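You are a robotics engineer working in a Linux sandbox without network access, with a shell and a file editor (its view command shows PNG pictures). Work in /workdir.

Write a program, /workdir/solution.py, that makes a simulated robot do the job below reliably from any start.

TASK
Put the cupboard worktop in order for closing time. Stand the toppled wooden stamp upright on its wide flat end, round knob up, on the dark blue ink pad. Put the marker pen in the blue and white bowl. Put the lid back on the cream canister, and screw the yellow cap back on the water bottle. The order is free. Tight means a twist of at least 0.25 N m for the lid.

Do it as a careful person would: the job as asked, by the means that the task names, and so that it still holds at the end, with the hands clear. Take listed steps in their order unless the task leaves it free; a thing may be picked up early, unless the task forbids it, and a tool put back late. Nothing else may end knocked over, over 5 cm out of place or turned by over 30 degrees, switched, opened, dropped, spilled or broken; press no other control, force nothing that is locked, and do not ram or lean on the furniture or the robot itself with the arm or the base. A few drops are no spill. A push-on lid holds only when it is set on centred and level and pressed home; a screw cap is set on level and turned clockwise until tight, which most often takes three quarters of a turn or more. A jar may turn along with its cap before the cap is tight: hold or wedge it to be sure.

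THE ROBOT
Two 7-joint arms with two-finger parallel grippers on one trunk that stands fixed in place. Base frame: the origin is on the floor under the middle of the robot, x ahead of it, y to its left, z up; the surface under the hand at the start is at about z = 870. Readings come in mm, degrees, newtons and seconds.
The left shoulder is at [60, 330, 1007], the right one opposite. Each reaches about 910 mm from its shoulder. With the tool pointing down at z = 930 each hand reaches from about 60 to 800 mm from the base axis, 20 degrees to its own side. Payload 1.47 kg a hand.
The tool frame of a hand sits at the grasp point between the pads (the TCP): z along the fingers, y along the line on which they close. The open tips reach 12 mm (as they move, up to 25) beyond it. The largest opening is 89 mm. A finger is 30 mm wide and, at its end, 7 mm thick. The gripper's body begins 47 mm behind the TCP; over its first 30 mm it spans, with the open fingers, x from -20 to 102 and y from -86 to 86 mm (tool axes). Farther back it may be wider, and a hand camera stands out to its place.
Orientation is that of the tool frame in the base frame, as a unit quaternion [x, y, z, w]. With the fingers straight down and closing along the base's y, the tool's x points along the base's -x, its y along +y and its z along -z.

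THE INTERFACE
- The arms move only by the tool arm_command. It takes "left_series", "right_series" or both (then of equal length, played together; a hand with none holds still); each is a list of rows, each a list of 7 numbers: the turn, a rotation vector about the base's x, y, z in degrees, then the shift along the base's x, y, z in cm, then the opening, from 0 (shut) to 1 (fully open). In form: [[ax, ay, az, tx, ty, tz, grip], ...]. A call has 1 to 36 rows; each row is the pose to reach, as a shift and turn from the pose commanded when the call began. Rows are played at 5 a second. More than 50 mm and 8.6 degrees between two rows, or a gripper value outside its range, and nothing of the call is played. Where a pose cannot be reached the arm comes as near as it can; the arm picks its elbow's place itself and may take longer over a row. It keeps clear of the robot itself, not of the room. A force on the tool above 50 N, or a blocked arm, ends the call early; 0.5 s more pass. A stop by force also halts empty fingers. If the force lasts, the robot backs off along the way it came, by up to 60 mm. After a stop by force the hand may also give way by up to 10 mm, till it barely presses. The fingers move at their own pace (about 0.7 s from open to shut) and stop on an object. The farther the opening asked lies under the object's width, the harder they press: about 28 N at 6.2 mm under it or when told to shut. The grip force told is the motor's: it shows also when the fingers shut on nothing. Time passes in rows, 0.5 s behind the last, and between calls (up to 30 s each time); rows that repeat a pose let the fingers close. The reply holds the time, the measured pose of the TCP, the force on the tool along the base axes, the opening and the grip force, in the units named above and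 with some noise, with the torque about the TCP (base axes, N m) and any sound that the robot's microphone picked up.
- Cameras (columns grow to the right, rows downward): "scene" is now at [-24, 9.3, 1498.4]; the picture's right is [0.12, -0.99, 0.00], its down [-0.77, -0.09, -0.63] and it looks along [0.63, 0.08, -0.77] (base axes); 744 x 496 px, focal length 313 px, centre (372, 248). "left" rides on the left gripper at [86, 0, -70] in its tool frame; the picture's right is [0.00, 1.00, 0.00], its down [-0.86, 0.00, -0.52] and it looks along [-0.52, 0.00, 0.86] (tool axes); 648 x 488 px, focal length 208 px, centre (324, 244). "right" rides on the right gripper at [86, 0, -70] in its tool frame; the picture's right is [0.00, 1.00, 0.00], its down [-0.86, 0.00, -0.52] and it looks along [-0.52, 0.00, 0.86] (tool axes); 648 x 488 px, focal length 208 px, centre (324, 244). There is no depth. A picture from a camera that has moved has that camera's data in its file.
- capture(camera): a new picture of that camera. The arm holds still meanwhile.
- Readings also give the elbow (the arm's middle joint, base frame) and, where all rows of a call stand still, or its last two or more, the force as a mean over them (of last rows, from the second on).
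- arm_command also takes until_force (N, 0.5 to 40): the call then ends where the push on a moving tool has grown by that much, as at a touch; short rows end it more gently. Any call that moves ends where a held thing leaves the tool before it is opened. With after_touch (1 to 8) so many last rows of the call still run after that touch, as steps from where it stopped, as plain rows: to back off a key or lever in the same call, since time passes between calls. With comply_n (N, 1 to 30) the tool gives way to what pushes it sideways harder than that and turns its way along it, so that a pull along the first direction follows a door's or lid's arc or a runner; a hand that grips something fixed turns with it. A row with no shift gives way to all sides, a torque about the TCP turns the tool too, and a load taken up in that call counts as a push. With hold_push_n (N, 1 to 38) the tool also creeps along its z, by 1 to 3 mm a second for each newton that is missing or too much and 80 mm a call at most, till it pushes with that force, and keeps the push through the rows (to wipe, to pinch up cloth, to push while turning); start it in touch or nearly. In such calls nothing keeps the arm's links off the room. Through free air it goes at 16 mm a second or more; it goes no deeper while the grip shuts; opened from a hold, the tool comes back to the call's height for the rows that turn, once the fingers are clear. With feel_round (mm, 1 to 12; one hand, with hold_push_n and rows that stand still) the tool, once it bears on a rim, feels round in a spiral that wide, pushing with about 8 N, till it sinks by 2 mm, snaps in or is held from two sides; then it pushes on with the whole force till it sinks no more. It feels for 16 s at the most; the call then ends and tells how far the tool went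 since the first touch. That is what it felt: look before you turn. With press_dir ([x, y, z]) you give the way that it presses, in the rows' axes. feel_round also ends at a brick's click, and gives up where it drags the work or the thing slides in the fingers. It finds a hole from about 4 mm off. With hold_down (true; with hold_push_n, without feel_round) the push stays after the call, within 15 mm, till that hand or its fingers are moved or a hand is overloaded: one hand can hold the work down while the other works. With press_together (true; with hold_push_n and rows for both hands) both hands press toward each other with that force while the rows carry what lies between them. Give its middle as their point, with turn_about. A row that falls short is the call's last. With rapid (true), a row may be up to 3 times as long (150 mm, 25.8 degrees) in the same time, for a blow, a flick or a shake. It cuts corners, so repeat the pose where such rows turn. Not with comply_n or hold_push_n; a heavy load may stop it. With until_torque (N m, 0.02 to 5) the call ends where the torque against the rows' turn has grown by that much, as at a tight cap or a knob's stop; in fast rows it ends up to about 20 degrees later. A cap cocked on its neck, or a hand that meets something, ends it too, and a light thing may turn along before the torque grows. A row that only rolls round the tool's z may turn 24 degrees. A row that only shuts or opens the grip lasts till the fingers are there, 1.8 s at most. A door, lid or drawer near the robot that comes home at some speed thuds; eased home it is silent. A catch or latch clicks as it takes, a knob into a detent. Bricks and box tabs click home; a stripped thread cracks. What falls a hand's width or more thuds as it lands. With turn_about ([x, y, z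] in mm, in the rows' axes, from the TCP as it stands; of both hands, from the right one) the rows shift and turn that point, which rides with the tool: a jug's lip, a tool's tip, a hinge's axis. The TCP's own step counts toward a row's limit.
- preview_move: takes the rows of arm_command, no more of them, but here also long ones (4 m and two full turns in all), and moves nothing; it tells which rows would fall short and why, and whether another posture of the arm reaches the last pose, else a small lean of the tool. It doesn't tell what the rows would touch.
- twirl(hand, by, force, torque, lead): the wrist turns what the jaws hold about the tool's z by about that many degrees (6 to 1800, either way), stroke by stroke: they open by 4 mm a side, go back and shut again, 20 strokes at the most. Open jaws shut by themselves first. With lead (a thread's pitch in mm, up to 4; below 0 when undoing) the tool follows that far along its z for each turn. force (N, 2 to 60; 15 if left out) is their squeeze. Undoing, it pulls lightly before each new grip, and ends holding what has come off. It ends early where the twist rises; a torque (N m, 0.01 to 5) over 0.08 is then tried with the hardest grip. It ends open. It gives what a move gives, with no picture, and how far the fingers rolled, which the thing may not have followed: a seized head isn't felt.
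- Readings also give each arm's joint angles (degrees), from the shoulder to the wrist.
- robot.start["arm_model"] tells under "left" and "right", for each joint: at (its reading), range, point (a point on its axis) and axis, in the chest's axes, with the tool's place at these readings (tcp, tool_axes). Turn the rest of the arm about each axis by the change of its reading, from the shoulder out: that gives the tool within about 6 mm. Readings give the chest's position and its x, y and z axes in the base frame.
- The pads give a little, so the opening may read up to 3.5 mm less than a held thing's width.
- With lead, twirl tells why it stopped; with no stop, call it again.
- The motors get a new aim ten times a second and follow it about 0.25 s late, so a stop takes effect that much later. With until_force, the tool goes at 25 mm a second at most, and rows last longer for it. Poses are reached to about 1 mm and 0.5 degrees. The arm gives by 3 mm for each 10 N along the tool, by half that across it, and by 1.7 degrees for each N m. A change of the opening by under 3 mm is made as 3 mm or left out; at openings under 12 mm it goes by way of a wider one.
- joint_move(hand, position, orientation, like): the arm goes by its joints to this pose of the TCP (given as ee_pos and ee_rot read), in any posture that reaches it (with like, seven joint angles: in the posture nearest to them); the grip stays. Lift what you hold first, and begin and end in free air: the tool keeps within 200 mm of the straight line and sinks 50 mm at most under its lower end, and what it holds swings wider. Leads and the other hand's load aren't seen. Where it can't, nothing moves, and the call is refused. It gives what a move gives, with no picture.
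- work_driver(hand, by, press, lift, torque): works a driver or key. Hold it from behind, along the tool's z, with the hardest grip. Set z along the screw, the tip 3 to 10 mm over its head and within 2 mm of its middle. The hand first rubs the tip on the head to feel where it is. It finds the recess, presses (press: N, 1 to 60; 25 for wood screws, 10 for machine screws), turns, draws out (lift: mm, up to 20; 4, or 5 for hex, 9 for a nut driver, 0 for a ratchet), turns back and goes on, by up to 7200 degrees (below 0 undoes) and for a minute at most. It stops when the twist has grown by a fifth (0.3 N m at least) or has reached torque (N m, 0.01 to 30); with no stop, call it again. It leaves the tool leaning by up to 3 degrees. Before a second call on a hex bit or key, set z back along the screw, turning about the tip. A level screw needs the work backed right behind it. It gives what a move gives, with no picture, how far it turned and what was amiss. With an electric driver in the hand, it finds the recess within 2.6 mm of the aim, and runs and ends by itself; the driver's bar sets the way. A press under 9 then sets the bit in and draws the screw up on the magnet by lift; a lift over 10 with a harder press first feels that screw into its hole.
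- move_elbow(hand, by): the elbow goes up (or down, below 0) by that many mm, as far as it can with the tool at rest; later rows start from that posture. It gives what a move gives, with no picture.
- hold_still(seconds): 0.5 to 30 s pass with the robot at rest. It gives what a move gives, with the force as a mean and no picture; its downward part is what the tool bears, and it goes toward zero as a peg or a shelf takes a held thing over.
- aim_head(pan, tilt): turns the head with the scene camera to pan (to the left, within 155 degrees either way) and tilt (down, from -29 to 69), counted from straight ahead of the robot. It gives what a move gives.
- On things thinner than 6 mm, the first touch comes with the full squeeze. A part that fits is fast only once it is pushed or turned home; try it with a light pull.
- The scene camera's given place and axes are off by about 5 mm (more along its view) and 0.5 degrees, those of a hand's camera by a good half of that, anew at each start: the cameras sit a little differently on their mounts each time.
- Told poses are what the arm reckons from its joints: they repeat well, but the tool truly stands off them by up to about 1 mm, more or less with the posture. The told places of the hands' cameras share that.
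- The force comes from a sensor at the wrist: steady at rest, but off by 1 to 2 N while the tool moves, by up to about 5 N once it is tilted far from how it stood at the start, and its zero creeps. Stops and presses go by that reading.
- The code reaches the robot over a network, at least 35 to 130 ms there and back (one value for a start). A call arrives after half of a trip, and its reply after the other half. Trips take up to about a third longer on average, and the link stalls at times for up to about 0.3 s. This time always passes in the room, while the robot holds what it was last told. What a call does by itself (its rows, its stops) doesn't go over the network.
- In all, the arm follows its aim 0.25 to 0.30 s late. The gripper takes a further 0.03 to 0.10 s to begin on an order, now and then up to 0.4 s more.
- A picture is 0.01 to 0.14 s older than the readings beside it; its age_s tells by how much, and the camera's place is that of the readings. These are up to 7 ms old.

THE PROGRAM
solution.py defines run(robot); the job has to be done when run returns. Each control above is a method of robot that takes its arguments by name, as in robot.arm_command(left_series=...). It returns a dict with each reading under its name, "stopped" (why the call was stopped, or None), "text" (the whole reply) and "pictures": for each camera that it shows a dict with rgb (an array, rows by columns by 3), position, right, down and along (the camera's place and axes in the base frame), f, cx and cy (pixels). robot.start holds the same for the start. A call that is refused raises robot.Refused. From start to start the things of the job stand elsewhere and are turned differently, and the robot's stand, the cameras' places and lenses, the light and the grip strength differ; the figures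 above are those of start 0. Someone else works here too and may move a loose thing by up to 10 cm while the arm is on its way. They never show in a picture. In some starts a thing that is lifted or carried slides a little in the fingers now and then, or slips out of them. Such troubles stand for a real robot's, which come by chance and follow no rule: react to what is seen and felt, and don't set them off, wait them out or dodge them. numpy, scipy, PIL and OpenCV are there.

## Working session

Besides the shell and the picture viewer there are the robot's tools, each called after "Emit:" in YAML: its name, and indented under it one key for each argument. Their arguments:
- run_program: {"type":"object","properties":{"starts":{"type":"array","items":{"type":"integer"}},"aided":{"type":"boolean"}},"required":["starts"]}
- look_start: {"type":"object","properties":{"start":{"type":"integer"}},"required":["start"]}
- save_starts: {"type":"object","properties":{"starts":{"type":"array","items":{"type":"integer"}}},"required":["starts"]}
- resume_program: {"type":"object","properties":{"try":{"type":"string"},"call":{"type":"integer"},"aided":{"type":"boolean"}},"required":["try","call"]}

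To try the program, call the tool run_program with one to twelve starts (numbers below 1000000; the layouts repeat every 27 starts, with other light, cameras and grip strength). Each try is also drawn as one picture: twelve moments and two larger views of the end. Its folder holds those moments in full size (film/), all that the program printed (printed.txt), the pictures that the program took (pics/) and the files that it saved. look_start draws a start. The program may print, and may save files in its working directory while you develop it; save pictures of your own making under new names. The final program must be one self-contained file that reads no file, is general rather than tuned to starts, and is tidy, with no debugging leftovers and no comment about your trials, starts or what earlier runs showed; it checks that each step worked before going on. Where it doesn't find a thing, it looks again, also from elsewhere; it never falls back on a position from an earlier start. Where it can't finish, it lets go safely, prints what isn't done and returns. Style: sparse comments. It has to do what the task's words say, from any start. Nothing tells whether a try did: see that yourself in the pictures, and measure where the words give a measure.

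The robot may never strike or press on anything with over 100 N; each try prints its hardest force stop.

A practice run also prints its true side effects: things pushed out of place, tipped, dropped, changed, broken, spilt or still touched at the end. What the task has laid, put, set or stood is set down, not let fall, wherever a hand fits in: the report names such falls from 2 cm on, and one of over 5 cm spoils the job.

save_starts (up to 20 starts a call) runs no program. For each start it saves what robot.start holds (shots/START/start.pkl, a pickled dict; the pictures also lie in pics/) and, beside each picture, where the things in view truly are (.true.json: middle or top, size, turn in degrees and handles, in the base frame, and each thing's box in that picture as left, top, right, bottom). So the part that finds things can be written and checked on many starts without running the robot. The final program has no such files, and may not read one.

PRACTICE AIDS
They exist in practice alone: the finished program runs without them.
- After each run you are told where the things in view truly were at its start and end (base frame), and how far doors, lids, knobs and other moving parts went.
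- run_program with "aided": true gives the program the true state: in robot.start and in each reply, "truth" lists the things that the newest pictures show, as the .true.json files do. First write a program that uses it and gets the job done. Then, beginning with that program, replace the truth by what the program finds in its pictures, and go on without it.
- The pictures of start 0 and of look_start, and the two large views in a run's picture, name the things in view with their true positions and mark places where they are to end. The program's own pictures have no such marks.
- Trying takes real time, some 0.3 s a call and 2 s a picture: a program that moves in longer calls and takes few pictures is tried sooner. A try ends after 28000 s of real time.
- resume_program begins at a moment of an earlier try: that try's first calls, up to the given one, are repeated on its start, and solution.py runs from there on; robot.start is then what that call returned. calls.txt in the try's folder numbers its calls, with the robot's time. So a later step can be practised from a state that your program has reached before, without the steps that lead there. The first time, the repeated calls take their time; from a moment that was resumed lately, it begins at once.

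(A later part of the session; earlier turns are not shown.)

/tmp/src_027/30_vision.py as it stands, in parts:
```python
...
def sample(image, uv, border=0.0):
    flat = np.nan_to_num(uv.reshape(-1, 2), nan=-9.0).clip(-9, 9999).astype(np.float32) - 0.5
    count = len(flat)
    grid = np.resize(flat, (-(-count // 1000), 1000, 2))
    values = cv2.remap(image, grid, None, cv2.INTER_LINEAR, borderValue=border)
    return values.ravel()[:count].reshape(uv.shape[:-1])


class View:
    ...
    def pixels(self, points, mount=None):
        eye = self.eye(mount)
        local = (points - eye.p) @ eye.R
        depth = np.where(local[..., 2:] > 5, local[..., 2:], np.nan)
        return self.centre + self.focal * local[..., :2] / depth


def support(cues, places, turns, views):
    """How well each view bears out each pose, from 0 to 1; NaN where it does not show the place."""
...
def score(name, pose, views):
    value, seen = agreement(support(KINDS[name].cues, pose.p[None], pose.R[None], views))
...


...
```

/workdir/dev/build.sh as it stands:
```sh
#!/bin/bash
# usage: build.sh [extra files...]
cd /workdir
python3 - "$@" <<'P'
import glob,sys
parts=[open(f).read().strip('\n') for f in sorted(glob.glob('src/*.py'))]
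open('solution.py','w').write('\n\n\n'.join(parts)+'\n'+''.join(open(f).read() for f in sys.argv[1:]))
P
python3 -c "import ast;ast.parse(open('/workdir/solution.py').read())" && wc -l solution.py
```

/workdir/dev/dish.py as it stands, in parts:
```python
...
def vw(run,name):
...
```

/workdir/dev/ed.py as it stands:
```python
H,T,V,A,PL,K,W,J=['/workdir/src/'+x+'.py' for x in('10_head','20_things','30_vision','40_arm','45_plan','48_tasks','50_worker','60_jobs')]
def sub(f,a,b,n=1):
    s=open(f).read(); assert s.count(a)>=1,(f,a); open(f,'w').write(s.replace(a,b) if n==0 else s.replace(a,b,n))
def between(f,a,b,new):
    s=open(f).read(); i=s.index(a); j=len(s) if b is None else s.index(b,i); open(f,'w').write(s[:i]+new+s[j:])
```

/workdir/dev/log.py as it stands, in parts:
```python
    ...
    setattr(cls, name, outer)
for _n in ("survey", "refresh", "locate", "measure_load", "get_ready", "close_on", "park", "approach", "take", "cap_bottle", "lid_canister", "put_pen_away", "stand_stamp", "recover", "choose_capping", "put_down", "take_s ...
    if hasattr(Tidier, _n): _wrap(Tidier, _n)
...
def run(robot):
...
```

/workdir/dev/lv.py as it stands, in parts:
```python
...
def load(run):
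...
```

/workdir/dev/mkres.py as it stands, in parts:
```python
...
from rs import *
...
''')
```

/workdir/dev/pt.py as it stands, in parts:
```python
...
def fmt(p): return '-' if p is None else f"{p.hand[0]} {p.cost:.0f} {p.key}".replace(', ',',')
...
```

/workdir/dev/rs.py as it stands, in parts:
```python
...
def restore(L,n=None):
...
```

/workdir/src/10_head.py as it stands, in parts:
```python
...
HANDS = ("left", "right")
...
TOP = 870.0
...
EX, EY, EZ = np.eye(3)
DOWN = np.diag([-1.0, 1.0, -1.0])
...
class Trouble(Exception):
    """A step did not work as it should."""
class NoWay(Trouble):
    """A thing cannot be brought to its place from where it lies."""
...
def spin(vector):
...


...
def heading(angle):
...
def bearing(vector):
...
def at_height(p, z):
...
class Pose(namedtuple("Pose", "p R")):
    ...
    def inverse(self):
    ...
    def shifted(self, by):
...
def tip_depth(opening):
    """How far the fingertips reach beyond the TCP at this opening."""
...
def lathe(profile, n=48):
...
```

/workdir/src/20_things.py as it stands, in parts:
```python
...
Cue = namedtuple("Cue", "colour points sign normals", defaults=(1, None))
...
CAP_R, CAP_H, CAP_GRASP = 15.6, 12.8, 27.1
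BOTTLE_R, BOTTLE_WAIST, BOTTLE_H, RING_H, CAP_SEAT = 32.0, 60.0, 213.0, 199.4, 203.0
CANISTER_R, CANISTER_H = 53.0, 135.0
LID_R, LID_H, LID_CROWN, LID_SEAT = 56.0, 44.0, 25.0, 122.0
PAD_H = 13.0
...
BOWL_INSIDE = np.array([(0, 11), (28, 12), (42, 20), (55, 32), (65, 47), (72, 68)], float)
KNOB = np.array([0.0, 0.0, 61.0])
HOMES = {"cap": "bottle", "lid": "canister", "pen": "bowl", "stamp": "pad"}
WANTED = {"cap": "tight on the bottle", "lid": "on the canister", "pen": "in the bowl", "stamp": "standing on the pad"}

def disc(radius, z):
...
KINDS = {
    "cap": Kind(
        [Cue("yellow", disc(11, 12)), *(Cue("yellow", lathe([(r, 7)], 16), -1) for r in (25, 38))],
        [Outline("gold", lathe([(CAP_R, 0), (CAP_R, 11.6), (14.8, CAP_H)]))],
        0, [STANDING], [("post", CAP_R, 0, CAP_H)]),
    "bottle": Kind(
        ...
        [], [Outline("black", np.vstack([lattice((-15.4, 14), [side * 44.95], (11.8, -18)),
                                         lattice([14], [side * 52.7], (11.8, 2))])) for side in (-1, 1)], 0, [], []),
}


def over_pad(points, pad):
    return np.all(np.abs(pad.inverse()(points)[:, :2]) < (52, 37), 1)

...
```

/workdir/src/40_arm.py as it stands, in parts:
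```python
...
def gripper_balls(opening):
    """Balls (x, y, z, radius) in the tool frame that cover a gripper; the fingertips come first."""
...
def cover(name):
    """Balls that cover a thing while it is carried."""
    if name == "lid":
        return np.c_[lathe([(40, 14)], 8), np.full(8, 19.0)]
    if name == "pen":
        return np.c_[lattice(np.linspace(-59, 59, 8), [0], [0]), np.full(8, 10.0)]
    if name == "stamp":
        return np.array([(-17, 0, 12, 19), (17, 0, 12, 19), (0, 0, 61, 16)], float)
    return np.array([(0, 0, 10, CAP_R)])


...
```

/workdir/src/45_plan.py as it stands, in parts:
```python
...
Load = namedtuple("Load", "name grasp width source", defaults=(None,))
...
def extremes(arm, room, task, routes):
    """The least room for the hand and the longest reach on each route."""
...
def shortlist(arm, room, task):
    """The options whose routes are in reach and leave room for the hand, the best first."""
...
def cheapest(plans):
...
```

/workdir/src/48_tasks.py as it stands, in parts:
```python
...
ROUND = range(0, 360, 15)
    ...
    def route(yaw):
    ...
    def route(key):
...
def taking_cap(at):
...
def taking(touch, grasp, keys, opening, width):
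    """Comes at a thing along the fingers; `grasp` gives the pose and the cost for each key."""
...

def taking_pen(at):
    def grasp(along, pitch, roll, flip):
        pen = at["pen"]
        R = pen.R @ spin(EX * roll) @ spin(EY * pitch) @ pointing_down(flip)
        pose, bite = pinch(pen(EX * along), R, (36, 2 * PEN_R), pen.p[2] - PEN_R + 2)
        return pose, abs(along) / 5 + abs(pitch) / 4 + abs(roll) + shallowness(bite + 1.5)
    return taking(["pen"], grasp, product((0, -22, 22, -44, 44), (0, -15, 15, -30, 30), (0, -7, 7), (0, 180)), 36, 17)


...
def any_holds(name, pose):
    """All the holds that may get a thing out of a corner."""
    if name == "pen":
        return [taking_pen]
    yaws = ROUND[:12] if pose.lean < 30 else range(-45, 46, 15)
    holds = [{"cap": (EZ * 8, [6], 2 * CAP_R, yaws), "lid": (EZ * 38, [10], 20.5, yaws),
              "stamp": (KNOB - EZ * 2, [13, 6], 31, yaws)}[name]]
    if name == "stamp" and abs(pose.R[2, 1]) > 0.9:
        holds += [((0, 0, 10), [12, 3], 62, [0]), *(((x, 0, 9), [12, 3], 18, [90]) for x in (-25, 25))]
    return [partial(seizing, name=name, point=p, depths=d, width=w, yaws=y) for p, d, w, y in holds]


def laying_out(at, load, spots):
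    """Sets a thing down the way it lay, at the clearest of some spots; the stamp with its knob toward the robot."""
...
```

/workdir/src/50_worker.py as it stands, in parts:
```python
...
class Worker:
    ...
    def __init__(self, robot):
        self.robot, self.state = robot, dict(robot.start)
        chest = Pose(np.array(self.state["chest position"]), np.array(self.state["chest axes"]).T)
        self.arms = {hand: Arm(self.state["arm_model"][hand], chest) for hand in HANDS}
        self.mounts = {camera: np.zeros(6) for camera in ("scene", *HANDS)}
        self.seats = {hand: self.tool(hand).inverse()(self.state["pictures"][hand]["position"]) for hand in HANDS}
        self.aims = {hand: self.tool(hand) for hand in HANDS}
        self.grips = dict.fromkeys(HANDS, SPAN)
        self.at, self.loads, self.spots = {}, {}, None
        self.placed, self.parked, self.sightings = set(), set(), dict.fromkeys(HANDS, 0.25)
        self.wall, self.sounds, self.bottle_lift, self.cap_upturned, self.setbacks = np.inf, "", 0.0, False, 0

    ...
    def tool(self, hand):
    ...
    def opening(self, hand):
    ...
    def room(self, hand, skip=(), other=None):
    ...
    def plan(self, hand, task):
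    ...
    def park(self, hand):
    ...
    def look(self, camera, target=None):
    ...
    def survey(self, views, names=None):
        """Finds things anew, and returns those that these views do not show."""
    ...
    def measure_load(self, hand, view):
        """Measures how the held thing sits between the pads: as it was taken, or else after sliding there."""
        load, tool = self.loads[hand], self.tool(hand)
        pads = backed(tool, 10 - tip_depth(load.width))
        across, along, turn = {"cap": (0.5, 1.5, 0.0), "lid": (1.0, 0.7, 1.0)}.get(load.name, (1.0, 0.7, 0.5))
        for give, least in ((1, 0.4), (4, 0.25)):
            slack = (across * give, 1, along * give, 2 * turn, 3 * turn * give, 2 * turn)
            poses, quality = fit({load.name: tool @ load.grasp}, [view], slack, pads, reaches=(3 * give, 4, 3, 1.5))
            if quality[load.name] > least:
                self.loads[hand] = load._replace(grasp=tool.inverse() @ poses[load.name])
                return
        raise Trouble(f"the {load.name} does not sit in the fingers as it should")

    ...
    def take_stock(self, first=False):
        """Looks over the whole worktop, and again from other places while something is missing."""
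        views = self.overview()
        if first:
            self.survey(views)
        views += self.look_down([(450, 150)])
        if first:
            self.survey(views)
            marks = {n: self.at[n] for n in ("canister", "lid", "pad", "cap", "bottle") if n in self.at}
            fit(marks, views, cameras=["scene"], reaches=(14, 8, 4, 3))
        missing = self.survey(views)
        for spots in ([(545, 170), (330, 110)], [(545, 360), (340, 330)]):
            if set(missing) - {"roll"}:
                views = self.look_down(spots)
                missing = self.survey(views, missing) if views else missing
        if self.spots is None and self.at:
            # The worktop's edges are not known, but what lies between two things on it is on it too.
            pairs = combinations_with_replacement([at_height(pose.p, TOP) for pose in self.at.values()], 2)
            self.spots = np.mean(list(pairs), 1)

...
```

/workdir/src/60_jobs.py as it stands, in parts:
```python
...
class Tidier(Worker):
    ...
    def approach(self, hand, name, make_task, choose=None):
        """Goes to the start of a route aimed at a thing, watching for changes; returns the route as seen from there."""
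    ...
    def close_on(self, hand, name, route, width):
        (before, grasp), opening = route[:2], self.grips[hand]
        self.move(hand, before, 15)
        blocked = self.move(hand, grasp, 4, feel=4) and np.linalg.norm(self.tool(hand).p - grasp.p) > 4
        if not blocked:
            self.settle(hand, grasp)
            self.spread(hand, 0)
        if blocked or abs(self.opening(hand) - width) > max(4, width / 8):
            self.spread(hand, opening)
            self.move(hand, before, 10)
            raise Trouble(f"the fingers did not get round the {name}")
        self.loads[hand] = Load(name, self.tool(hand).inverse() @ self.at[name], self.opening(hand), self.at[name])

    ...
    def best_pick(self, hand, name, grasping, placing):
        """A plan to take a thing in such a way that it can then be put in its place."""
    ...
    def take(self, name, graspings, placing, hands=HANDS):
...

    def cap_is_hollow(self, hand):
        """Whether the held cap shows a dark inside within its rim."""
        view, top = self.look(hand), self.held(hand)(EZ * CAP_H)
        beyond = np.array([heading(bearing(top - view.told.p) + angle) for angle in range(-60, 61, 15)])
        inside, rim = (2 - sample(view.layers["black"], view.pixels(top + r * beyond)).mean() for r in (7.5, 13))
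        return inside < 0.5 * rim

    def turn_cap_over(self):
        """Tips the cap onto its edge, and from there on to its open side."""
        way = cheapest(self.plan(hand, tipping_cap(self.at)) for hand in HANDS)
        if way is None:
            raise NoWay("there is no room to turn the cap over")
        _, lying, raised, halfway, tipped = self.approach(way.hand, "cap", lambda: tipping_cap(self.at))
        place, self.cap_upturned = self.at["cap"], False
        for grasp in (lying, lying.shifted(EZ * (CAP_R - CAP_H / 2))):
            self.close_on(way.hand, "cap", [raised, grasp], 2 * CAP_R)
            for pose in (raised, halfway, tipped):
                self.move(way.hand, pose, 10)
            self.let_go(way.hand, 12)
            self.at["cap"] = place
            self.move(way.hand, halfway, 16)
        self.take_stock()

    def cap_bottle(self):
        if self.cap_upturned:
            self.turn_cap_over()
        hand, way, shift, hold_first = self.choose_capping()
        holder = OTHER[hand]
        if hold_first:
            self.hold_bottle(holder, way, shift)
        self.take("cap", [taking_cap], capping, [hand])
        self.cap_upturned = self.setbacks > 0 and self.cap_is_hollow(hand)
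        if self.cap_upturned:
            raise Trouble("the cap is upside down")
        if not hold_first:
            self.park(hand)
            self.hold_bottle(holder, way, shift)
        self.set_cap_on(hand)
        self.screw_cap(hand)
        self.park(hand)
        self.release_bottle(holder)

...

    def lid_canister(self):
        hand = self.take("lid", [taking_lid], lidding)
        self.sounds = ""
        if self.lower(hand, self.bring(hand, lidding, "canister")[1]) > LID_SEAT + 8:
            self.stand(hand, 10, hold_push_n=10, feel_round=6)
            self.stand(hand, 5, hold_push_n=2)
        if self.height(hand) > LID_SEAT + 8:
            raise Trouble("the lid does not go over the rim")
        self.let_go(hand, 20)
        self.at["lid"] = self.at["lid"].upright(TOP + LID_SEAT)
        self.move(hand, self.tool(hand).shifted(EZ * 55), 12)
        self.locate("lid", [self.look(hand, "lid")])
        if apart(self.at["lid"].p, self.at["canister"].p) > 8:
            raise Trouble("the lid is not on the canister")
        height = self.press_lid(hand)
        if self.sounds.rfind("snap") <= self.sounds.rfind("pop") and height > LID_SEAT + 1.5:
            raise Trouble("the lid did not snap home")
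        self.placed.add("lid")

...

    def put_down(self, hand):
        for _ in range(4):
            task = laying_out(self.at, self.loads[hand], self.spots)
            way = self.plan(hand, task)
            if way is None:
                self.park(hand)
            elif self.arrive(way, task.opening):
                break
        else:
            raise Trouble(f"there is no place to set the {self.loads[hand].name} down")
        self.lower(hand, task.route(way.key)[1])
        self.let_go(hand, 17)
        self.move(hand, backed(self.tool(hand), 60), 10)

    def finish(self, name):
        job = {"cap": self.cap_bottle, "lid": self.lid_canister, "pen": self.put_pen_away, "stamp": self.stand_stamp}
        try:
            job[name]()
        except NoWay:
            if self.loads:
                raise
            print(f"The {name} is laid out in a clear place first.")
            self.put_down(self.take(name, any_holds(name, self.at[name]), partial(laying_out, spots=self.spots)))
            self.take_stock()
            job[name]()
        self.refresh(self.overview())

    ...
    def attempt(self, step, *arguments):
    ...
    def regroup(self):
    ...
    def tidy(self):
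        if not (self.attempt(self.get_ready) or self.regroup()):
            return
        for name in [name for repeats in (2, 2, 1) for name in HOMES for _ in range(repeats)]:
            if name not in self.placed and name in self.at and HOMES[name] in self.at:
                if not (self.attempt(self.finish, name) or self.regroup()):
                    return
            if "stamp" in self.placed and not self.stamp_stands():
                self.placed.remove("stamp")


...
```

View /tmp/m.png

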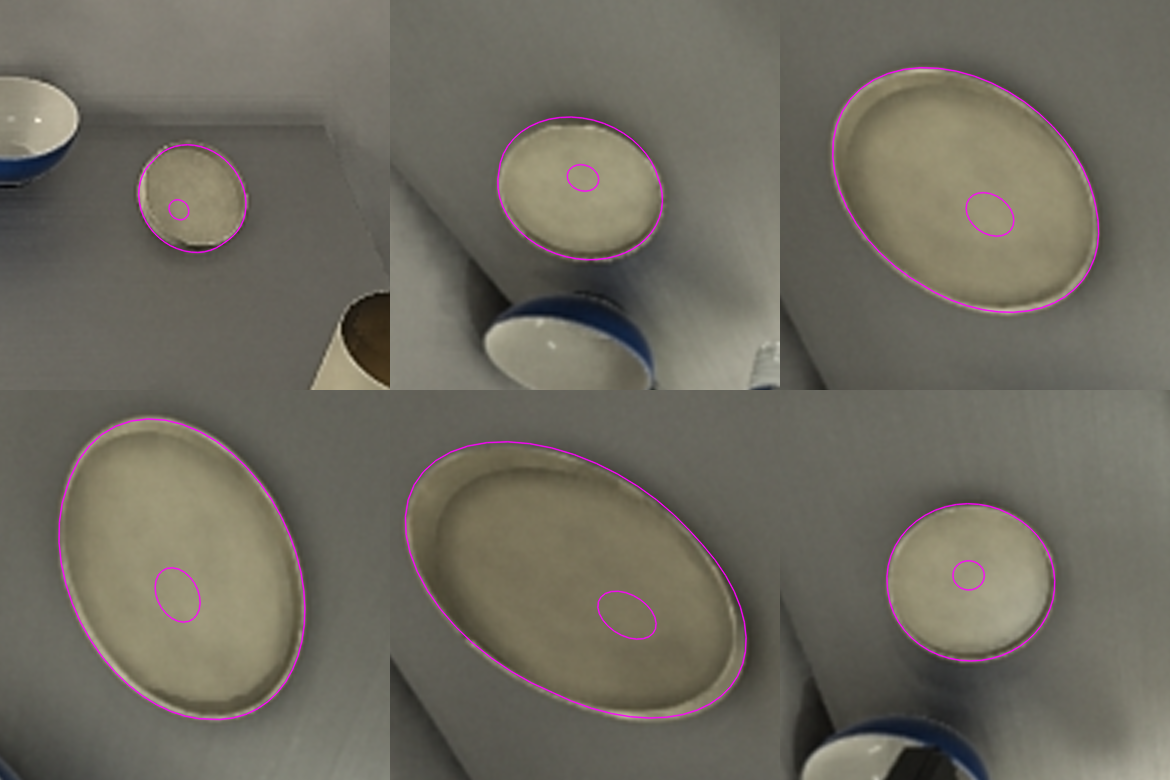

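```bash
cd /workdir && cp -r src /tmp/src_v047 && cd dev && python3 - <<'E'
from ed import *
sub(T,'''KNOB = np.array([0.0, 0.0, 61.0])
''','''KNOB = np.array([0.0, 0.0, 61.0])
DISH = "upturned lid"
''')
sub(T,'''], 0, [], []),
}
''','''], 0, [], []),
}
KINDS[DISH] = KINDS["lid"]._replace(
    cues=[Cue("cream", disc(47, 4)), Cue("cream", lathe([(70, 8)], 20), -1), Cue("wood", disc(14, 4), -1)],
    outlines=KINDS["lid"].outlines[:1], symmetry=360, rests=[Pose(EZ * 39.3, spin(EY * 149))])
''')
sub(A,'''    if name == "lid":
        return np.c_[lathe''','''    if name in ("lid", DISH):
        return np.c_[lathe''')
sub(K,'''def taking_pen(at):''','''def taking_skirt(at, tips):
    """A hold on the upturned lid's skirt, with the fingers tipped so that one pad dips a corner into the lid."""
    def grasp(turn, side, tip):
        frame = at[DISH] @ Pose(0 * EZ, spin(EZ * turn))
        R = frame.R @ spin(EY * -tip)
        corner = frame((heading(tip) @ (15, -13, 0), side * (LID_R - 3), 9.5))
        pose = Pose(corner - R @ (15, 0, tip_depth(SKIRT)), R)
        return pose, (180 - pose.lean) / 4
    return taking([DISH], grasp, product(ROUND, (-1, 1), tips), 24, SKIRT)


def taking_pen(at):''')
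sub(T,"LID_R, LID_H, LID_CROWN, LID_SEAT = 56.0, 44.0, 25.0, 122.0","LID_R, LID_H, LID_CROWN, LID_SEAT, SKIRT = 56.0, 44.0, 25.0, 122.0, 3.0")
sub(K,'''        return [taking_pen]
''','''        return [taking_pen]
    if name == DISH:
        return [partial(taking_skirt, tips=(0, 20, 40))]
''')
open(K,'a').write('''

def leaning_lid(at, load, spots):
    """Sets the lid's rim down with the fingers nearly level, so that it leans toward lying knob up."""
    lid = Pose(0 * EZ, spin(EY * -70) @ DOWN) @ load.grasp
    return laying_out(at, load._replace(source=Pose(EZ * (TOP + LID_R * np.sin(np.radians(lid.lean))), lid.R)), spots)
''')
sub(W,'''        self.wall, self.sounds, self.bottle_lift, self.cap_upturned, self.setbacks = np.inf, "", 0.0, False, 0''','''        self.wall, self.sounds, self.bottle_lift, self.setbacks = np.inf, "", 0.0, 0''')
sub(W,'''        missing = self.survey(views)
        for spots in''','''        self.at.pop(DISH, None)
        missing = self.survey(views)
        if "lid" in missing and "lid" not in self.placed and not self.survey(views, [DISH]):
            self.at.pop("lid", None)
            missing.remove("lid")
        for spots in''')
between(J,"    def cap_is_hollow","    def turn_cap_over",'''    def cap_is_upturned(self):
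        """Looks from close by whether the cap shows a darker band all round within its rim."""
        way = cheapest(self.plan(hand, taking_cap(self.at)) for hand in HANDS)
        if way is None:
            raise NoWay("there is no room over the cap")
        self.approach(way.hand, "cap", lambda: taking_cap(self.at))
        view = self.look(way.hand)
        rings = self.at["cap"](lathe([(r, CAP_H) for r in (*range(6, 12), *np.arange(12, 15, 0.5))], 24))
        band, rim = 2 - sample(view.layers["black"], view.pixels(rings)).reshape(2, 6, 24)
        self.park(way.hand)
        return np.median(band.min(0) / rim.max(0)) < 0.72

''')
sub(J,'''        place, self.cap_upturned = self.at["cap"], False
''','''        place = self.at["cap"]
''')
sub(J,'''        self.take_stock()

    def cap_bottle(self):
        if self.cap_upturned:
            self.turn_cap_over()
''','''        self.take_stock()
        if self.cap_is_upturned():
            raise Trouble("the cap is still upside down")

    def cap_bottle(self):
        if self.setbacks and self.cap_is_upturned():
            print("The cap lies upside down and is turned over first.")
            self.turn_cap_over()
''')
sub(J,'''        self.cap_upturned = self.setbacks > 0 and self.cap_is_hollow(hand)
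        if self.cap_upturned:
            raise Trouble("the cap is upside down")
''','')
sub(J,'''    def lid_canister(self):''','''    def turn_lid_over(self):
        print("The lid lies upside down and is turned over first.")
        hand = self.take(DISH, [partial(taking_skirt, tips=[64])], partial(leaning_lid, spots=self.spots))
        self.put_down(hand, leaning_lid)
        self.take_stock()

    def lid_canister(self):''')
sub(J,'''    def put_down(self, hand):
        for _ in range(4):
            task = laying_out(self.at''','''    def put_down(self, hand, placing=laying_out):
        for _ in range(4):
            task = placing(self.at''')
sub(J,'''        job = {"cap": self.cap_bottle, "lid": self.lid_canister, "pen": self.put_pen_away, "stamp": self.stand_stamp}
''','''        job = {"cap": self.cap_bottle, "lid": self.lid_canister, DISH: self.turn_lid_over,
               "pen": self.put_pen_away, "stamp": self.stand_stamp}
''')
sub(J,'''        for name in [name for repeats in (2, 2, 1) for name in HOMES for _ in range(repeats)]:
            if name not in self.placed and name in self.at and HOMES[name] in self.at:
                if not (self.attempt(self.finish, name) or self.regroup()):
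''','''        for name in [name for repeats in (2, 3, 3) for name in HOMES for _ in range(repeats)]:
            thing = DISH if name == "lid" and DISH in self.at else name
            if name not in self.placed and thing in self.at and HOMES[name] in self.at:
                if not (self.attempt(self.finish, thing) or self.regroup()):
''')
s=open('log.py').read().replace('"turn_cap_over",','"turn_cap_over", "cap_is_upturned", "turn_lid_over",'); open('log.py','w').write(s)
s=open('lv.py').read().replace("MID={","MID={'upturned lid':22,"); open('lv.py','w').write(s)
E
cd /workdir && cat > dev/dish2.py <<'E'
from dish import *
w,e=restore(L,84); print(list(w.at)); w.placed={'cap'}; w.at.pop('lid'); w.at['cap']=w.at['bottle'].shifted(EZ*CAP_SEAT)
V=[vw('runs/047_start402',n) for n in ('105_scene','106_left','107_right','110_left','116_right')]
t=time.time(); print(w.survey(V,[DISH]),time.time()-t); p=w.at[DISH]; print(p.p,p.lean,bearing(p.R[:,2]),score(DISH,p,V),support(KINDS[DISH].cues,p.p[None],p.R[None],V).T*100)
w.spots=np.mean(list(combinations_with_replacement([at_height(p.p,TOP) for p in w.at.values()],2)),1)
w.state.update([x for x in L if x['kind']=='call'][-1]['state'])
from pt import fmt
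flip=partial(taking_skirt,tips=[64]); pl=partial(leaning_lid,spots=w.spots)
def direct():
    t=time.time(); r=cheapest([w.best_pick(h,DISH,flip,pl) for h in HANDS]); return (r and fmt(r)),'%.0fs'%(time.time()-t)
print('direct',direct())
gr=any_holds(DISH,p)[0]; lo=partial(laying_out,spots=w.spots)
k=cheapest([w.best_pick(h,DISH,gr,lo) for h in HANDS]); print(k and fmt(k))
t=gr(w.at); ld=Load(DISH,t.route(k.key)[-1].inverse()@p,t.width,p); t2=lo(w.at,ld)
q=plan(k.hand,w.arms[k.hand],w.room(k.hand,[DISH]),t2,k.final,ld.width); w.at[DISH]=(t2.route(q.key)[1].shifted(-EZ*10))@ld.grasp
print(w.at[DISH].p,bearing(w.at[DISH].R[:,2]),'then',direct())
E
python3 dev/dish2.py
```

```text
['canister', 'bowl', 'pad', 'roll', 'spray', 'bottle', 'stamp', 'pen', 'cap']Traceback (most recent call last):
  File "/workdir/dev/dish2.py", line 2, in <module>
    w,e=restore(L,84); print(list(w.at)); w.placed={'cap'}; w.at.pop('lid'); w.at['cap']=w.at['bottle'].shifted(EZ*CAP_SEAT)
                                                            ~~~~~~~~^^^^^^^
KeyError: 'lid'
```

```bash
cd /workdir && sed -i "s/w.at.pop('lid')/w.at.pop('lid',0)/; s/^from pt import fmt/fmt=lambda p:f'{p.hand} {p.key} {p.cost:.0f}'/" dev/dish2.py && python3 dev/dish2.py
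```

```text
['canister', 'bowl', 'pad', 'roll', 'spray', 'bottle', 'stamp', 'pen', 'cap']
[] 0.5763957500457764
[ 704.6 -216.6  909.3] 149.0 20.127712348100943 (0.9704202800657408, True) [[100.   52.1 100.    nan 100. ]]
direct (None, '1s')
right (195, -1, 20) 35
[ 618.7 -173.3  909.3] 170.12771234810097 then (None, '5s')
```

```bash
cd /workdir && cat >> dev/dish2.py <<'E'
for h in HANDS:
    t=flip(w.at); print(h,len(shortlist(w.arms[h],w.room(h),t)),[(x[2],round(x[0])) for x in shortlist(w.arms[h],w.room(h),t)[:8]])
    k=w.plan(h,t); print(k and fmt(k))
    if k:
        ld=Load(DISH,t.route(k.key)[-1].inverse()@w.at[DISH],t.width,w.at[DISH]); t2=pl(w.at,ld); room=w.room(h,[DISH])
        routes=[t2.route(key) for _,key in t2.options]; gap,reach=extremes(w.arms[h],room,t2,routes); print(np.sort(gap)[::-1][:20],np.sum((gap>2)&(reach<642)))
        r=routes[int(np.argmax(gap))][1]; print(r.p,r.R,(r@ld.grasp).p,(r@ld.grasp).lean); b=gripper_balls(t2.opening); print((r(b[:,:3])[:,2]-b[:,3]-TOP))
E
python3 dev/dish2.py
```

```text
['canister', 'bowl', 'pad', 'roll', 'spray', 'bottle', 'stamp', 'pen', 'cap']
[] 0.5396409034729004
[ 704.6 -216.6  909.3] 149.0 20.127712348100943 (0.9704202800657408, True) [[100.   52.1 100.    nan 100. ]]
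direct (None, '1s')
right (195, -1, 20) 35
[ 618.7 -173.3  909.3] 170.12771234810097 then (None, '5s')
left 9 [((180, 1, 64), 9), ((165, 1, 64), 9), ((195, -1, 64), 9), ((210, -1, 64), 10), ((195, 1, 64), 10), ((225, -1, 64), 11), ((180, -1, 64), 15), ((150, 1, 64), 22)]
left (165, 1, 64) 19
[-48.5 -48.5 -48.5 -48.5 -48.5 -48.5 -48.5 -48.5 -48.5 -48.5 -48.5 -48.5 -48.5 -48.5 -48.5 -48.5 -48.5 -48.5 -48.5 -48.5] 0
[ 664.1 -187.1  899.4] [[ 0.2  0.9 -0.5]
 [ 0.3 -0.5 -0.8]
 [-0.9 -0.  -0.3]] [ 612.3 -170.8  885.9] 174.000000000001
[ 27.   17.6   8.2  27.   17.6   8.2  24.9  11.8  17.9  25.4  38.4  28.   27.7  24.9  11.8  17.9  25.4  38.4  28.   27.7  83.3  90.8  83.3  90.8 -51.5 -51.1 -12.6  37.7
  50.1  64.2]
right 14 [((180, 1, 64), 9), ((180, -1, 64), 9), ((165, 1, 64), 9), ((195, -1, 64), 9), ((210, -1, 64), 10), ((195, 1, 64), 10), ((150, 1, 64), 10), ((225, -1, 64), 11)]
right (180, 1, 64) 20
[-48.5 -48.5 -48.5 -48.5 -48.5 -48.5 -48.5 -48.5 -48.5 -48.5 -48.5 -48.5 -48.5 -48.5 -48.5 -48.5 -48.5 -48.5 -48.5 -48.5] 0
[ 598.3 -119.1  899.4] [[-0.3 -0.   0.9]
 [ 0.   1.  -0. ]
 [-0.9  0.  -0.3]] [ 610.1 -172.1  885.9] 174.00000000000097
[ 27.   17.6   8.2  27.   17.6   8.2  24.9  11.8  17.9  25.4  38.4  28.   27.7  24.9  11.8  17.9  25.4  38.4  28.   27.7  83.3  90.8  83.3  90.8 -51.5 -51.1 -12.6  37.7
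  50.1  64.2]
```

```bash
cd /workdir && sed -i 's/lid = Pose(0 \* EZ, spin(EY \* -70) @ DOWN)/lid = Pose(0 * EZ, spin(EY * 70) @ DOWN)/' src/48_tasks.py && python3 dev/dish2.py | tail -12
```

```text
 [-0.3 -0.5 -0.8]
 [ 0.9  0.  -0.3]] [ 606.5 -163.4  920.3] 45.99999999999984
[ 26.3  35.6  45.   26.3  35.6  45.   29.9  43.   35.9  43.5  56.5  46.1  45.7  29.9  43.   35.9  43.5  56.5  46.1  45.7  20.5  28.   20.5  28.  128.2 145.5 121.9  55.8
  68.2  82.3]
right 14 [((180, 1, 64), 9), ((180, -1, 64), 9), ((165, 1, 64), 9), ((195, -1, 64), 9), ((210, -1, 64), 10), ((195, 1, 64), 10), ((150, 1, 64), 10), ((225, -1, 64), 11)]
right (180, 1, 64) 20
[23.5 23.5 23.5 23.5 23.5 23.5 23.5 23.5 23.5 23.5 23.5 23.5 23.5 23.5 23.5 23.5 23.5 23.5 23.5 23.5] 57
[ 551.8 -174.5  917.5] [[ 0.2 -0.9  0.5]
 [-0.3 -0.5 -0.8]
 [ 0.9  0.  -0.3]] [ 606.5 -163.4  920.3] 45.99999999999986
[ 26.3  35.6  45.   26.3  35.6  45.   29.9  43.   35.9  43.5  56.5  46.1  45.7  29.9  43.   35.9  43.5  56.5  46.1  45.7  20.5  28.   20.5  28.  128.2 145.5 121.9  55.8
  68.2  82.3]
```

```bash
cd /workdir && python3 dev/dish2.py | sed -n 4,6p && cat > dev/mkres2.py <<'E'
"""mkres2.py RUN CALL placed,.. drop,.. [code] -> /tmp/res.py; the arms' state comes from robot.start (dev only)"""
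import sys,subprocess
code='t.state.update({k:v for k,v in robot.start.items() if k!="pictures"}); t.aims={h:t.tool(h) for h in HANDS}; t.grips={h:t.opening(h) for h in HANDS}; t.setbacks=1\n'
code+=''.join(f't.at.pop({n!r},0)\n' for n in sys.argv[4].split(',') if n)
code+=sys.argv[5] if len(sys.argv)>5 else 't.get_ready=t.take_stock; t.tidy(); print(t.placed)'
subprocess.run(['python3','dev/mkres.py',*sys.argv[1:4],code])
E
python3 dev/mkres2.py runs/048_start402 84 cap lid 't.take_stock(); print(list(t.at)); t.finish(DISH); print(list(t.at)); t.finish("lid"); print(t.placed)' && dev/build.sh dev/log.py /tmp/res.py
```

```text
direct ('right (285, -1, 64) 140', '3s')
right (195, -1, 20) 35
[ 618.7 -173.3  909.3] 170.12771234810097 then ('right (195, -1, 64) 75', '16s')
1935 solution.py
```

Emit:
resume_program:
  try: "047_start402"
  call: 90
  aided: true

```text
start 402: the program ran to its end; ended at 250 s after 27 calls; force stops 0; side effects: gram tin/cap is still touched; picture: runs/049_start402/film.png
truly, at the start (base frame, mm): rubber stamp middle [419.0, 265.0, 886.0], turned 100.0 degrees; ink pad middle [408.0, 80.0, 876.0], turned -145.0 degrees; water bottle middle [615.0, 44.0, 976.0], turned 62.0 degrees; canister middle [423.0, -313.0, 937.0], turned -108.0 degrees; marker pen middle [403.0, -174.0, 879.0], turned -167.0 degrees; cereal bowl middle [798.0, -32.0, 904.0], turned 84.0 degrees
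truly, at the end (base frame, mm): rubber stamp middle [419.0, 265.0, 886.0], turned 100.0 degrees; ink pad middle [408.0, 80.0, 876.0], turned -145.0 degrees; water bottle middle [614.0, 45.0, 976.0], turned 62.0 degrees; canister middle [423.0, -313.0, 937.0], turned -108.0 degrees; marker pen middle [403.0, -174.0, 879.0], turned -167.0 degrees; cereal bowl middle [798.0, -32.0, 904.0], turned 84.0 degrees; lid middle [710.0, -212.0, 928.0], turned 149.0 degrees; lid middle [614.0, 45.0, 1080.0], turned 63.0 degrees; spray bottle middle [806.0, 121.0, 1005.0], turned -90.0 degrees; spray bottle trigger middle [806.0, 157.0, 1095.0], turned to -0.0 degrees (shut 0.0, open 20.0); sev crumb middle [392.0, 369.0, 872.0], turned -129.0 degrees; sev crumb middle [366.0, 367.0, 872.0], turned 147.0 degrees; sev crumb middle [399.0, 341.0, 872.0], turned -117.0 degrees; sev crumb middle [370.0, 343.0, 872.0], turned -114.0 degrees; sev crumb middle [394.0, 320.0, 872.0], turned 149.0 degrees; sev crumb middle [370.0, 317.0, 872.0], turned 180.0 degrees
truly, parts that move: spray bottle trigger turns from 0 (shut) to 20 (open) degrees: -0 at the start, -0 to -0 on the way, -0 at the end; right store cupboard door turns from 0 (shut) to 108 (open) degrees: 0 at the start, 0 to 0 on the way, 0 at the end
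['canister', 'bowl', 'pad', 'roll', 'spray', 'bottle', 'stamp', 'pen', 'cap', 'upturned lid']
The lid lies upside down and is turned over first.
solution.py", line 1935, in _real_run
    exec('t.state.update({k:v for k,v in robot.start.items() if k!="pictures"}); t.aims={h:t.tool(h) for h in HANDS}; t.grips={h:t.opening(h) for h in HANDS}; t.setbacks=1\nt.at.pop(\'lid\',0)\nt.take_stock(); print(list(t.at)); t.finish(DISH); print(list(t.at)); t.finish("lid"); print(t.placed)',globals(),locals())
    ~~~~^^^^^^^^^^^^^^^^^^^^^^^^^^^^^^^^^^^^^^^^^^^^^^^^^^^^^^^^^^^^^^^^^^^^^^^^^^^^^^^^^^^^^^^^^^^^^^^^^^^^^^^^^^^^^^^^^^^^^^^^^^^^^^^^^^^^^^^^^^^^^^^^^^^^^^^^^^^^^^^^^^^^^^^^^^^^^^^^^^^^^^^^^^^^^^^^^^^^^^^^^^^^^^^^^^^^^^^^^^^^^^^^^^^^^^^^^^^^^^^^^^^^^^^^^^^^^^^^^^^^^^^^^^^^^^^^^^^^^^^^^^^^^^^^^^^^^^^^^^^^^^^^^^^^^
  File "<string>", line 3, in <module>
  File "solution.py", line 1816, in finish
    job[name]()
    ~~~~~~~~~^^
  File "solution.py", line 1899, in outer
    return inner(self, *a, **k)
  File "solution.py", line 1731, in turn_lid_over
    hand = self.take(DISH, [partial(taking_skirt, tips=[64])], partial(leaning_lid, spots=self.spots))
  File "solution.py", line 1899, in outer
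    return inner(self, *a, **k)
  File "solution.py", line 1541, in take
    self.measure_load(hand, self.look(hand))
    ~~~~~~~~~~~~~~~~~^^^^^^^^^^^^^^^^^^^^^^^
  File "solution.py", line 1899, in outer
    return inner(self, *a, **k)
  File "solution.py", line 1407, in measure_load
    raise Trouble(f"the {load.name} does not sit in the fingers as it should")
<run_path>.Trouble: the upturned lid does not sit in the fingers as it should
```

```bash
cd /workdir && python3 dev/lv.py runs/049_start402 t 14 40 | cut -c1-190; python3 dev/lv.py runs/049_start402 p 19 21 27
```

```text
 14 t 220.8 arm_com r [435.2, -175.7, 1224.8] F[0.2, 0.0, -0.1] op88.9   
 15 t   0.0 capture right  
   > park right
 16 t 222.2 arm_com r [435.6, -175.2, 1270.3] F[0.0, -0.1, -0.2] op88.9   
 17 t 226.3 arm_com r [420.2, -420.2, 1270.0] F[0.4, 0.2, 0.1] op88.9   
   > turn_lid_over
   > take upturned lid
   > approach right upturned lid
 18 t 237.0 [cpu 9] arm_com r [639.1, -297.0, 1269.9] F[0.5, 0.0, -0.3] op23.6   
 19 t   0.0 capture right  
 20 t   0.0 capture scene  
 21 t 241.0 arm_com r [739.1, -291.3, 963.3] F[0.3, 0.0, -0.3] op23.6   
 22 t   0.0 capture right  
      located upturned lid [ 712.6 -207.7  890.4]
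   > close_on right upturned lid 3.0
 23 t 242.1 arm_com r [742.2, -285.6, 964.1] F[0.6, 0.0, -0.5] op23.6   
 24 t 246.3 arm_com r [743.2, -219.0, 946.4] F[0.3, -0.1, -0.3] op23.6 until_force=4  
 25 t 247.9 arm_com r [743.2, -219.1, 946.2] F[0.2, -0.1, -0.3] op2.7   
 26 t 249.5 arm_com r [743.3, -218.9, 981.6] F[0.4, 0.1, -1.1] op2.7   
 27 t   0.0 capture right  
      TROUBLE measure_load the upturned lid does not sit in the fingers as it should
      load [ 8.2 52.7 15.1] [41.7 54.4 66.6] upturned lid [ 712.7 -207.5  925.8] lean 149.0 
      TROUBLE take the upturned lid does not sit in the fingers as it should
      TROUBLE turn_lid_over the upturned lid does not sit in the fingers as it should
```

View /tmp/m.png

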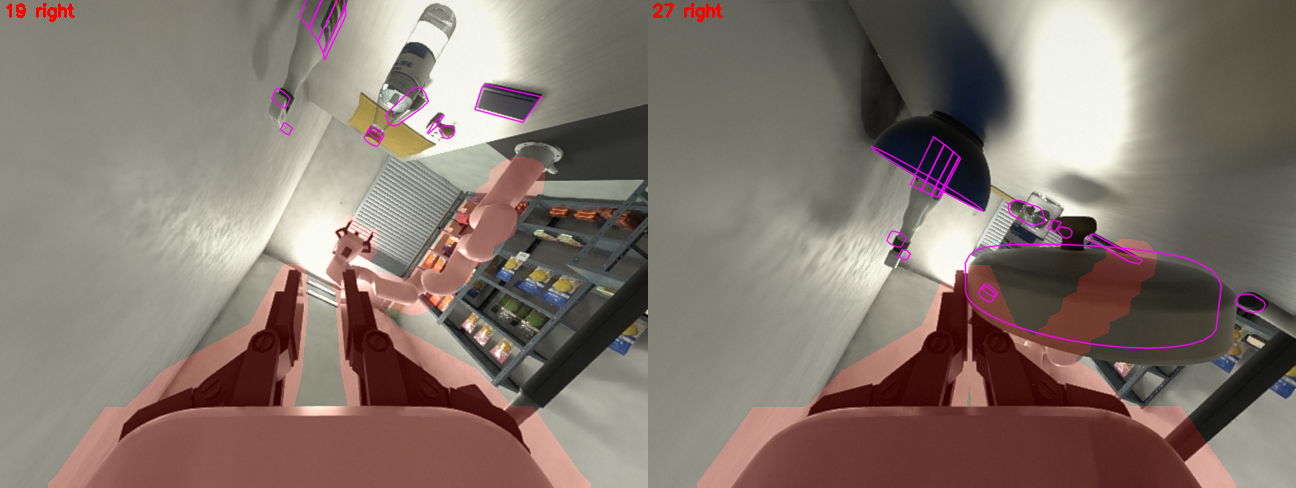

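```bash
cd /workdir/dev && python3 - <<'E'
from ed import *
sub(W,'''        load, tool = self.loads[hand], self.tool(hand)
        pads =''','''        load, tool = self.loads[hand], self.tool(hand)
        if load.name == DISH:
            return  # It shows only edge on, and is set down by touch.
        pads =''')
sub(J,"> max(4, width / 8):","> min(max(4, width / 8), 0.6 * width):")
E
cd /workdir && dev/build.sh dev/log.py /tmp/res.py
```

```text
1937 solution.py
```

Emit:
resume_program:
  try: "047_start402"
  call: 90
  aided: true

```text
start 402: the program ran to its end; ended at 313 s after 63 calls; force stops 0; side effects: none; picture: runs/050_start402/film.png
truly, at the start (base frame, mm): rubber stamp middle [419.0, 265.0, 886.0], turned 100.0 degrees; ink pad middle [408.0, 80.0, 876.0], turned -145.0 degrees; water bottle middle [615.0, 44.0, 976.0], turned 62.0 degrees; canister middle [423.0, -313.0, 937.0], turned -108.0 degrees; marker pen middle [403.0, -174.0, 879.0], turned -167.0 degrees; cereal bowl middle [798.0, -32.0, 904.0], turned 84.0 degrees
truly, at the end (base frame, mm): rubber stamp middle [419.0, 265.0, 886.0], turned 100.0 degrees; ink pad middle [408.0, 80.0, 876.0], turned -145.0 degrees; water bottle middle [614.0, 45.0, 976.0], turned 62.0 degrees; canister middle [423.0, -313.0, 937.0], turned -108.0 degrees; marker pen middle [403.0, -174.0, 879.0], turned -167.0 degrees; cereal bowl middle [798.0, -32.0, 904.0], turned 84.0 degrees; lid middle [640.0, -109.0, 892.0], turned 73.0 degrees; lid middle [614.0, 45.0, 1080.0], turned 63.0 degrees; spray bottle middle [806.0, 121.0, 1005.0], turned -90.0 degrees; spray bottle trigger middle [806.0, 157.0, 1095.0], turned to -0.0 degrees (shut 0.0, open 20.0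); roll of bin bags middle [544.0, 280.0, 896.0], turned 90.0 degrees; microfibre cloth middle [499.0, 571.0, 873.0], its own corners [[673.0, 410.0, 873.0], [658.0, 734.0, 873.0], [335.0, 725.0, 874.0], [350.0, 402.0, 873.0]], 100% lying open
truly, parts that move: spray bottle trigger turns from 0 (shut) to 20 (open) degrees: -0 at the start, -0 to -0 on the way, -0 at the end
['canister', 'bowl', 'pad', 'roll', 'spray', 'bottle', 'stamp', 'pen', 'cap', 'upturned lid']
The lid lies upside down and is turned over first.
['canister', 'bowl', 'pad', 'roll', 'spray', 'bottle', 'stamp', 'pen', 'cap', 'lid']
h:t.opening(h) for h in HANDS}; t.setbacks=1\nt.at.pop(\'lid\',0)\nt.take_stock(); print(list(t.at)); t.finish(DISH); print(list(t.at)); t.finish("lid"); print(t.placed)',globals(),locals())
    ~~~~^^^^^^^^^^^^^^^^^^^^^^^^^^^^^^^^^^^^^^^^^^^^^^^^^^^^^^^^^^^^^^^^^^^^^^^^^^^^^^^^^^^^^^^^^^^^^^^^^^^^^^^^^^^^^^^^^^^^^^^^^^^^^^^^^^^^^^^^^^^^^^^^^^^^^^^^^^^^^^^^^^^^^^^^^^^^^^^^^^^^^^^^^^^^^^^^^^^^^^^^^^^^^^^^^^^^^^^^^^^^^^^^^^^^^^^^^^^^^^^^^^^^^^^^^^^^^^^^^^^^^^^^^^^^^^^^^^^^^^^^^^^^^^^^^^^^^^^^^^^^^^^^^^^^^
  File "<string>", line 3, in <module>
  File "solution.py", line 1818, in finish
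    job[name]()
    ~~~~~~~~~^^
  File "solution.py", line 1901, in outer
    return inner(self, *a, **k)
  File "solution.py", line 1738, in lid_canister
    hand = self.take("lid", [taking_lid], lidding)
  File "solution.py", line 1901, in outer
    return inner(self, *a, **k)
  File "solution.py", line 1542, in take
    self.move(hand, self.tool(hand).shifted(EZ * 35), 10)
    ~~~~~~~~~^^^^^^^^^^^^^^^^^^^^^^^^^^^^^^^^^^^^^^^^^^^^
  File "solution.py", line 1186, in move
    stopped = self.play(hand, steps, **({"until_force": feel} if feel else {}))["stopped"]
              ~~~~~~~~~^^^^^^^^^^^^^^^^^^^^^^^^^^^^^^^^^^^^^^^^^^^^^^^^^^^^^^^^
  File "solution.py", line 1170, in play
    self.check_load(hand)
    ~~~~~~~~~~~~~~~^^^^^^
  File "solution.py", line 1208, in check_load
    raise Trouble(f"the {load.name} slipped out of the fingers")
<run_path>.Trouble: the lid slipped out of the fingers
```

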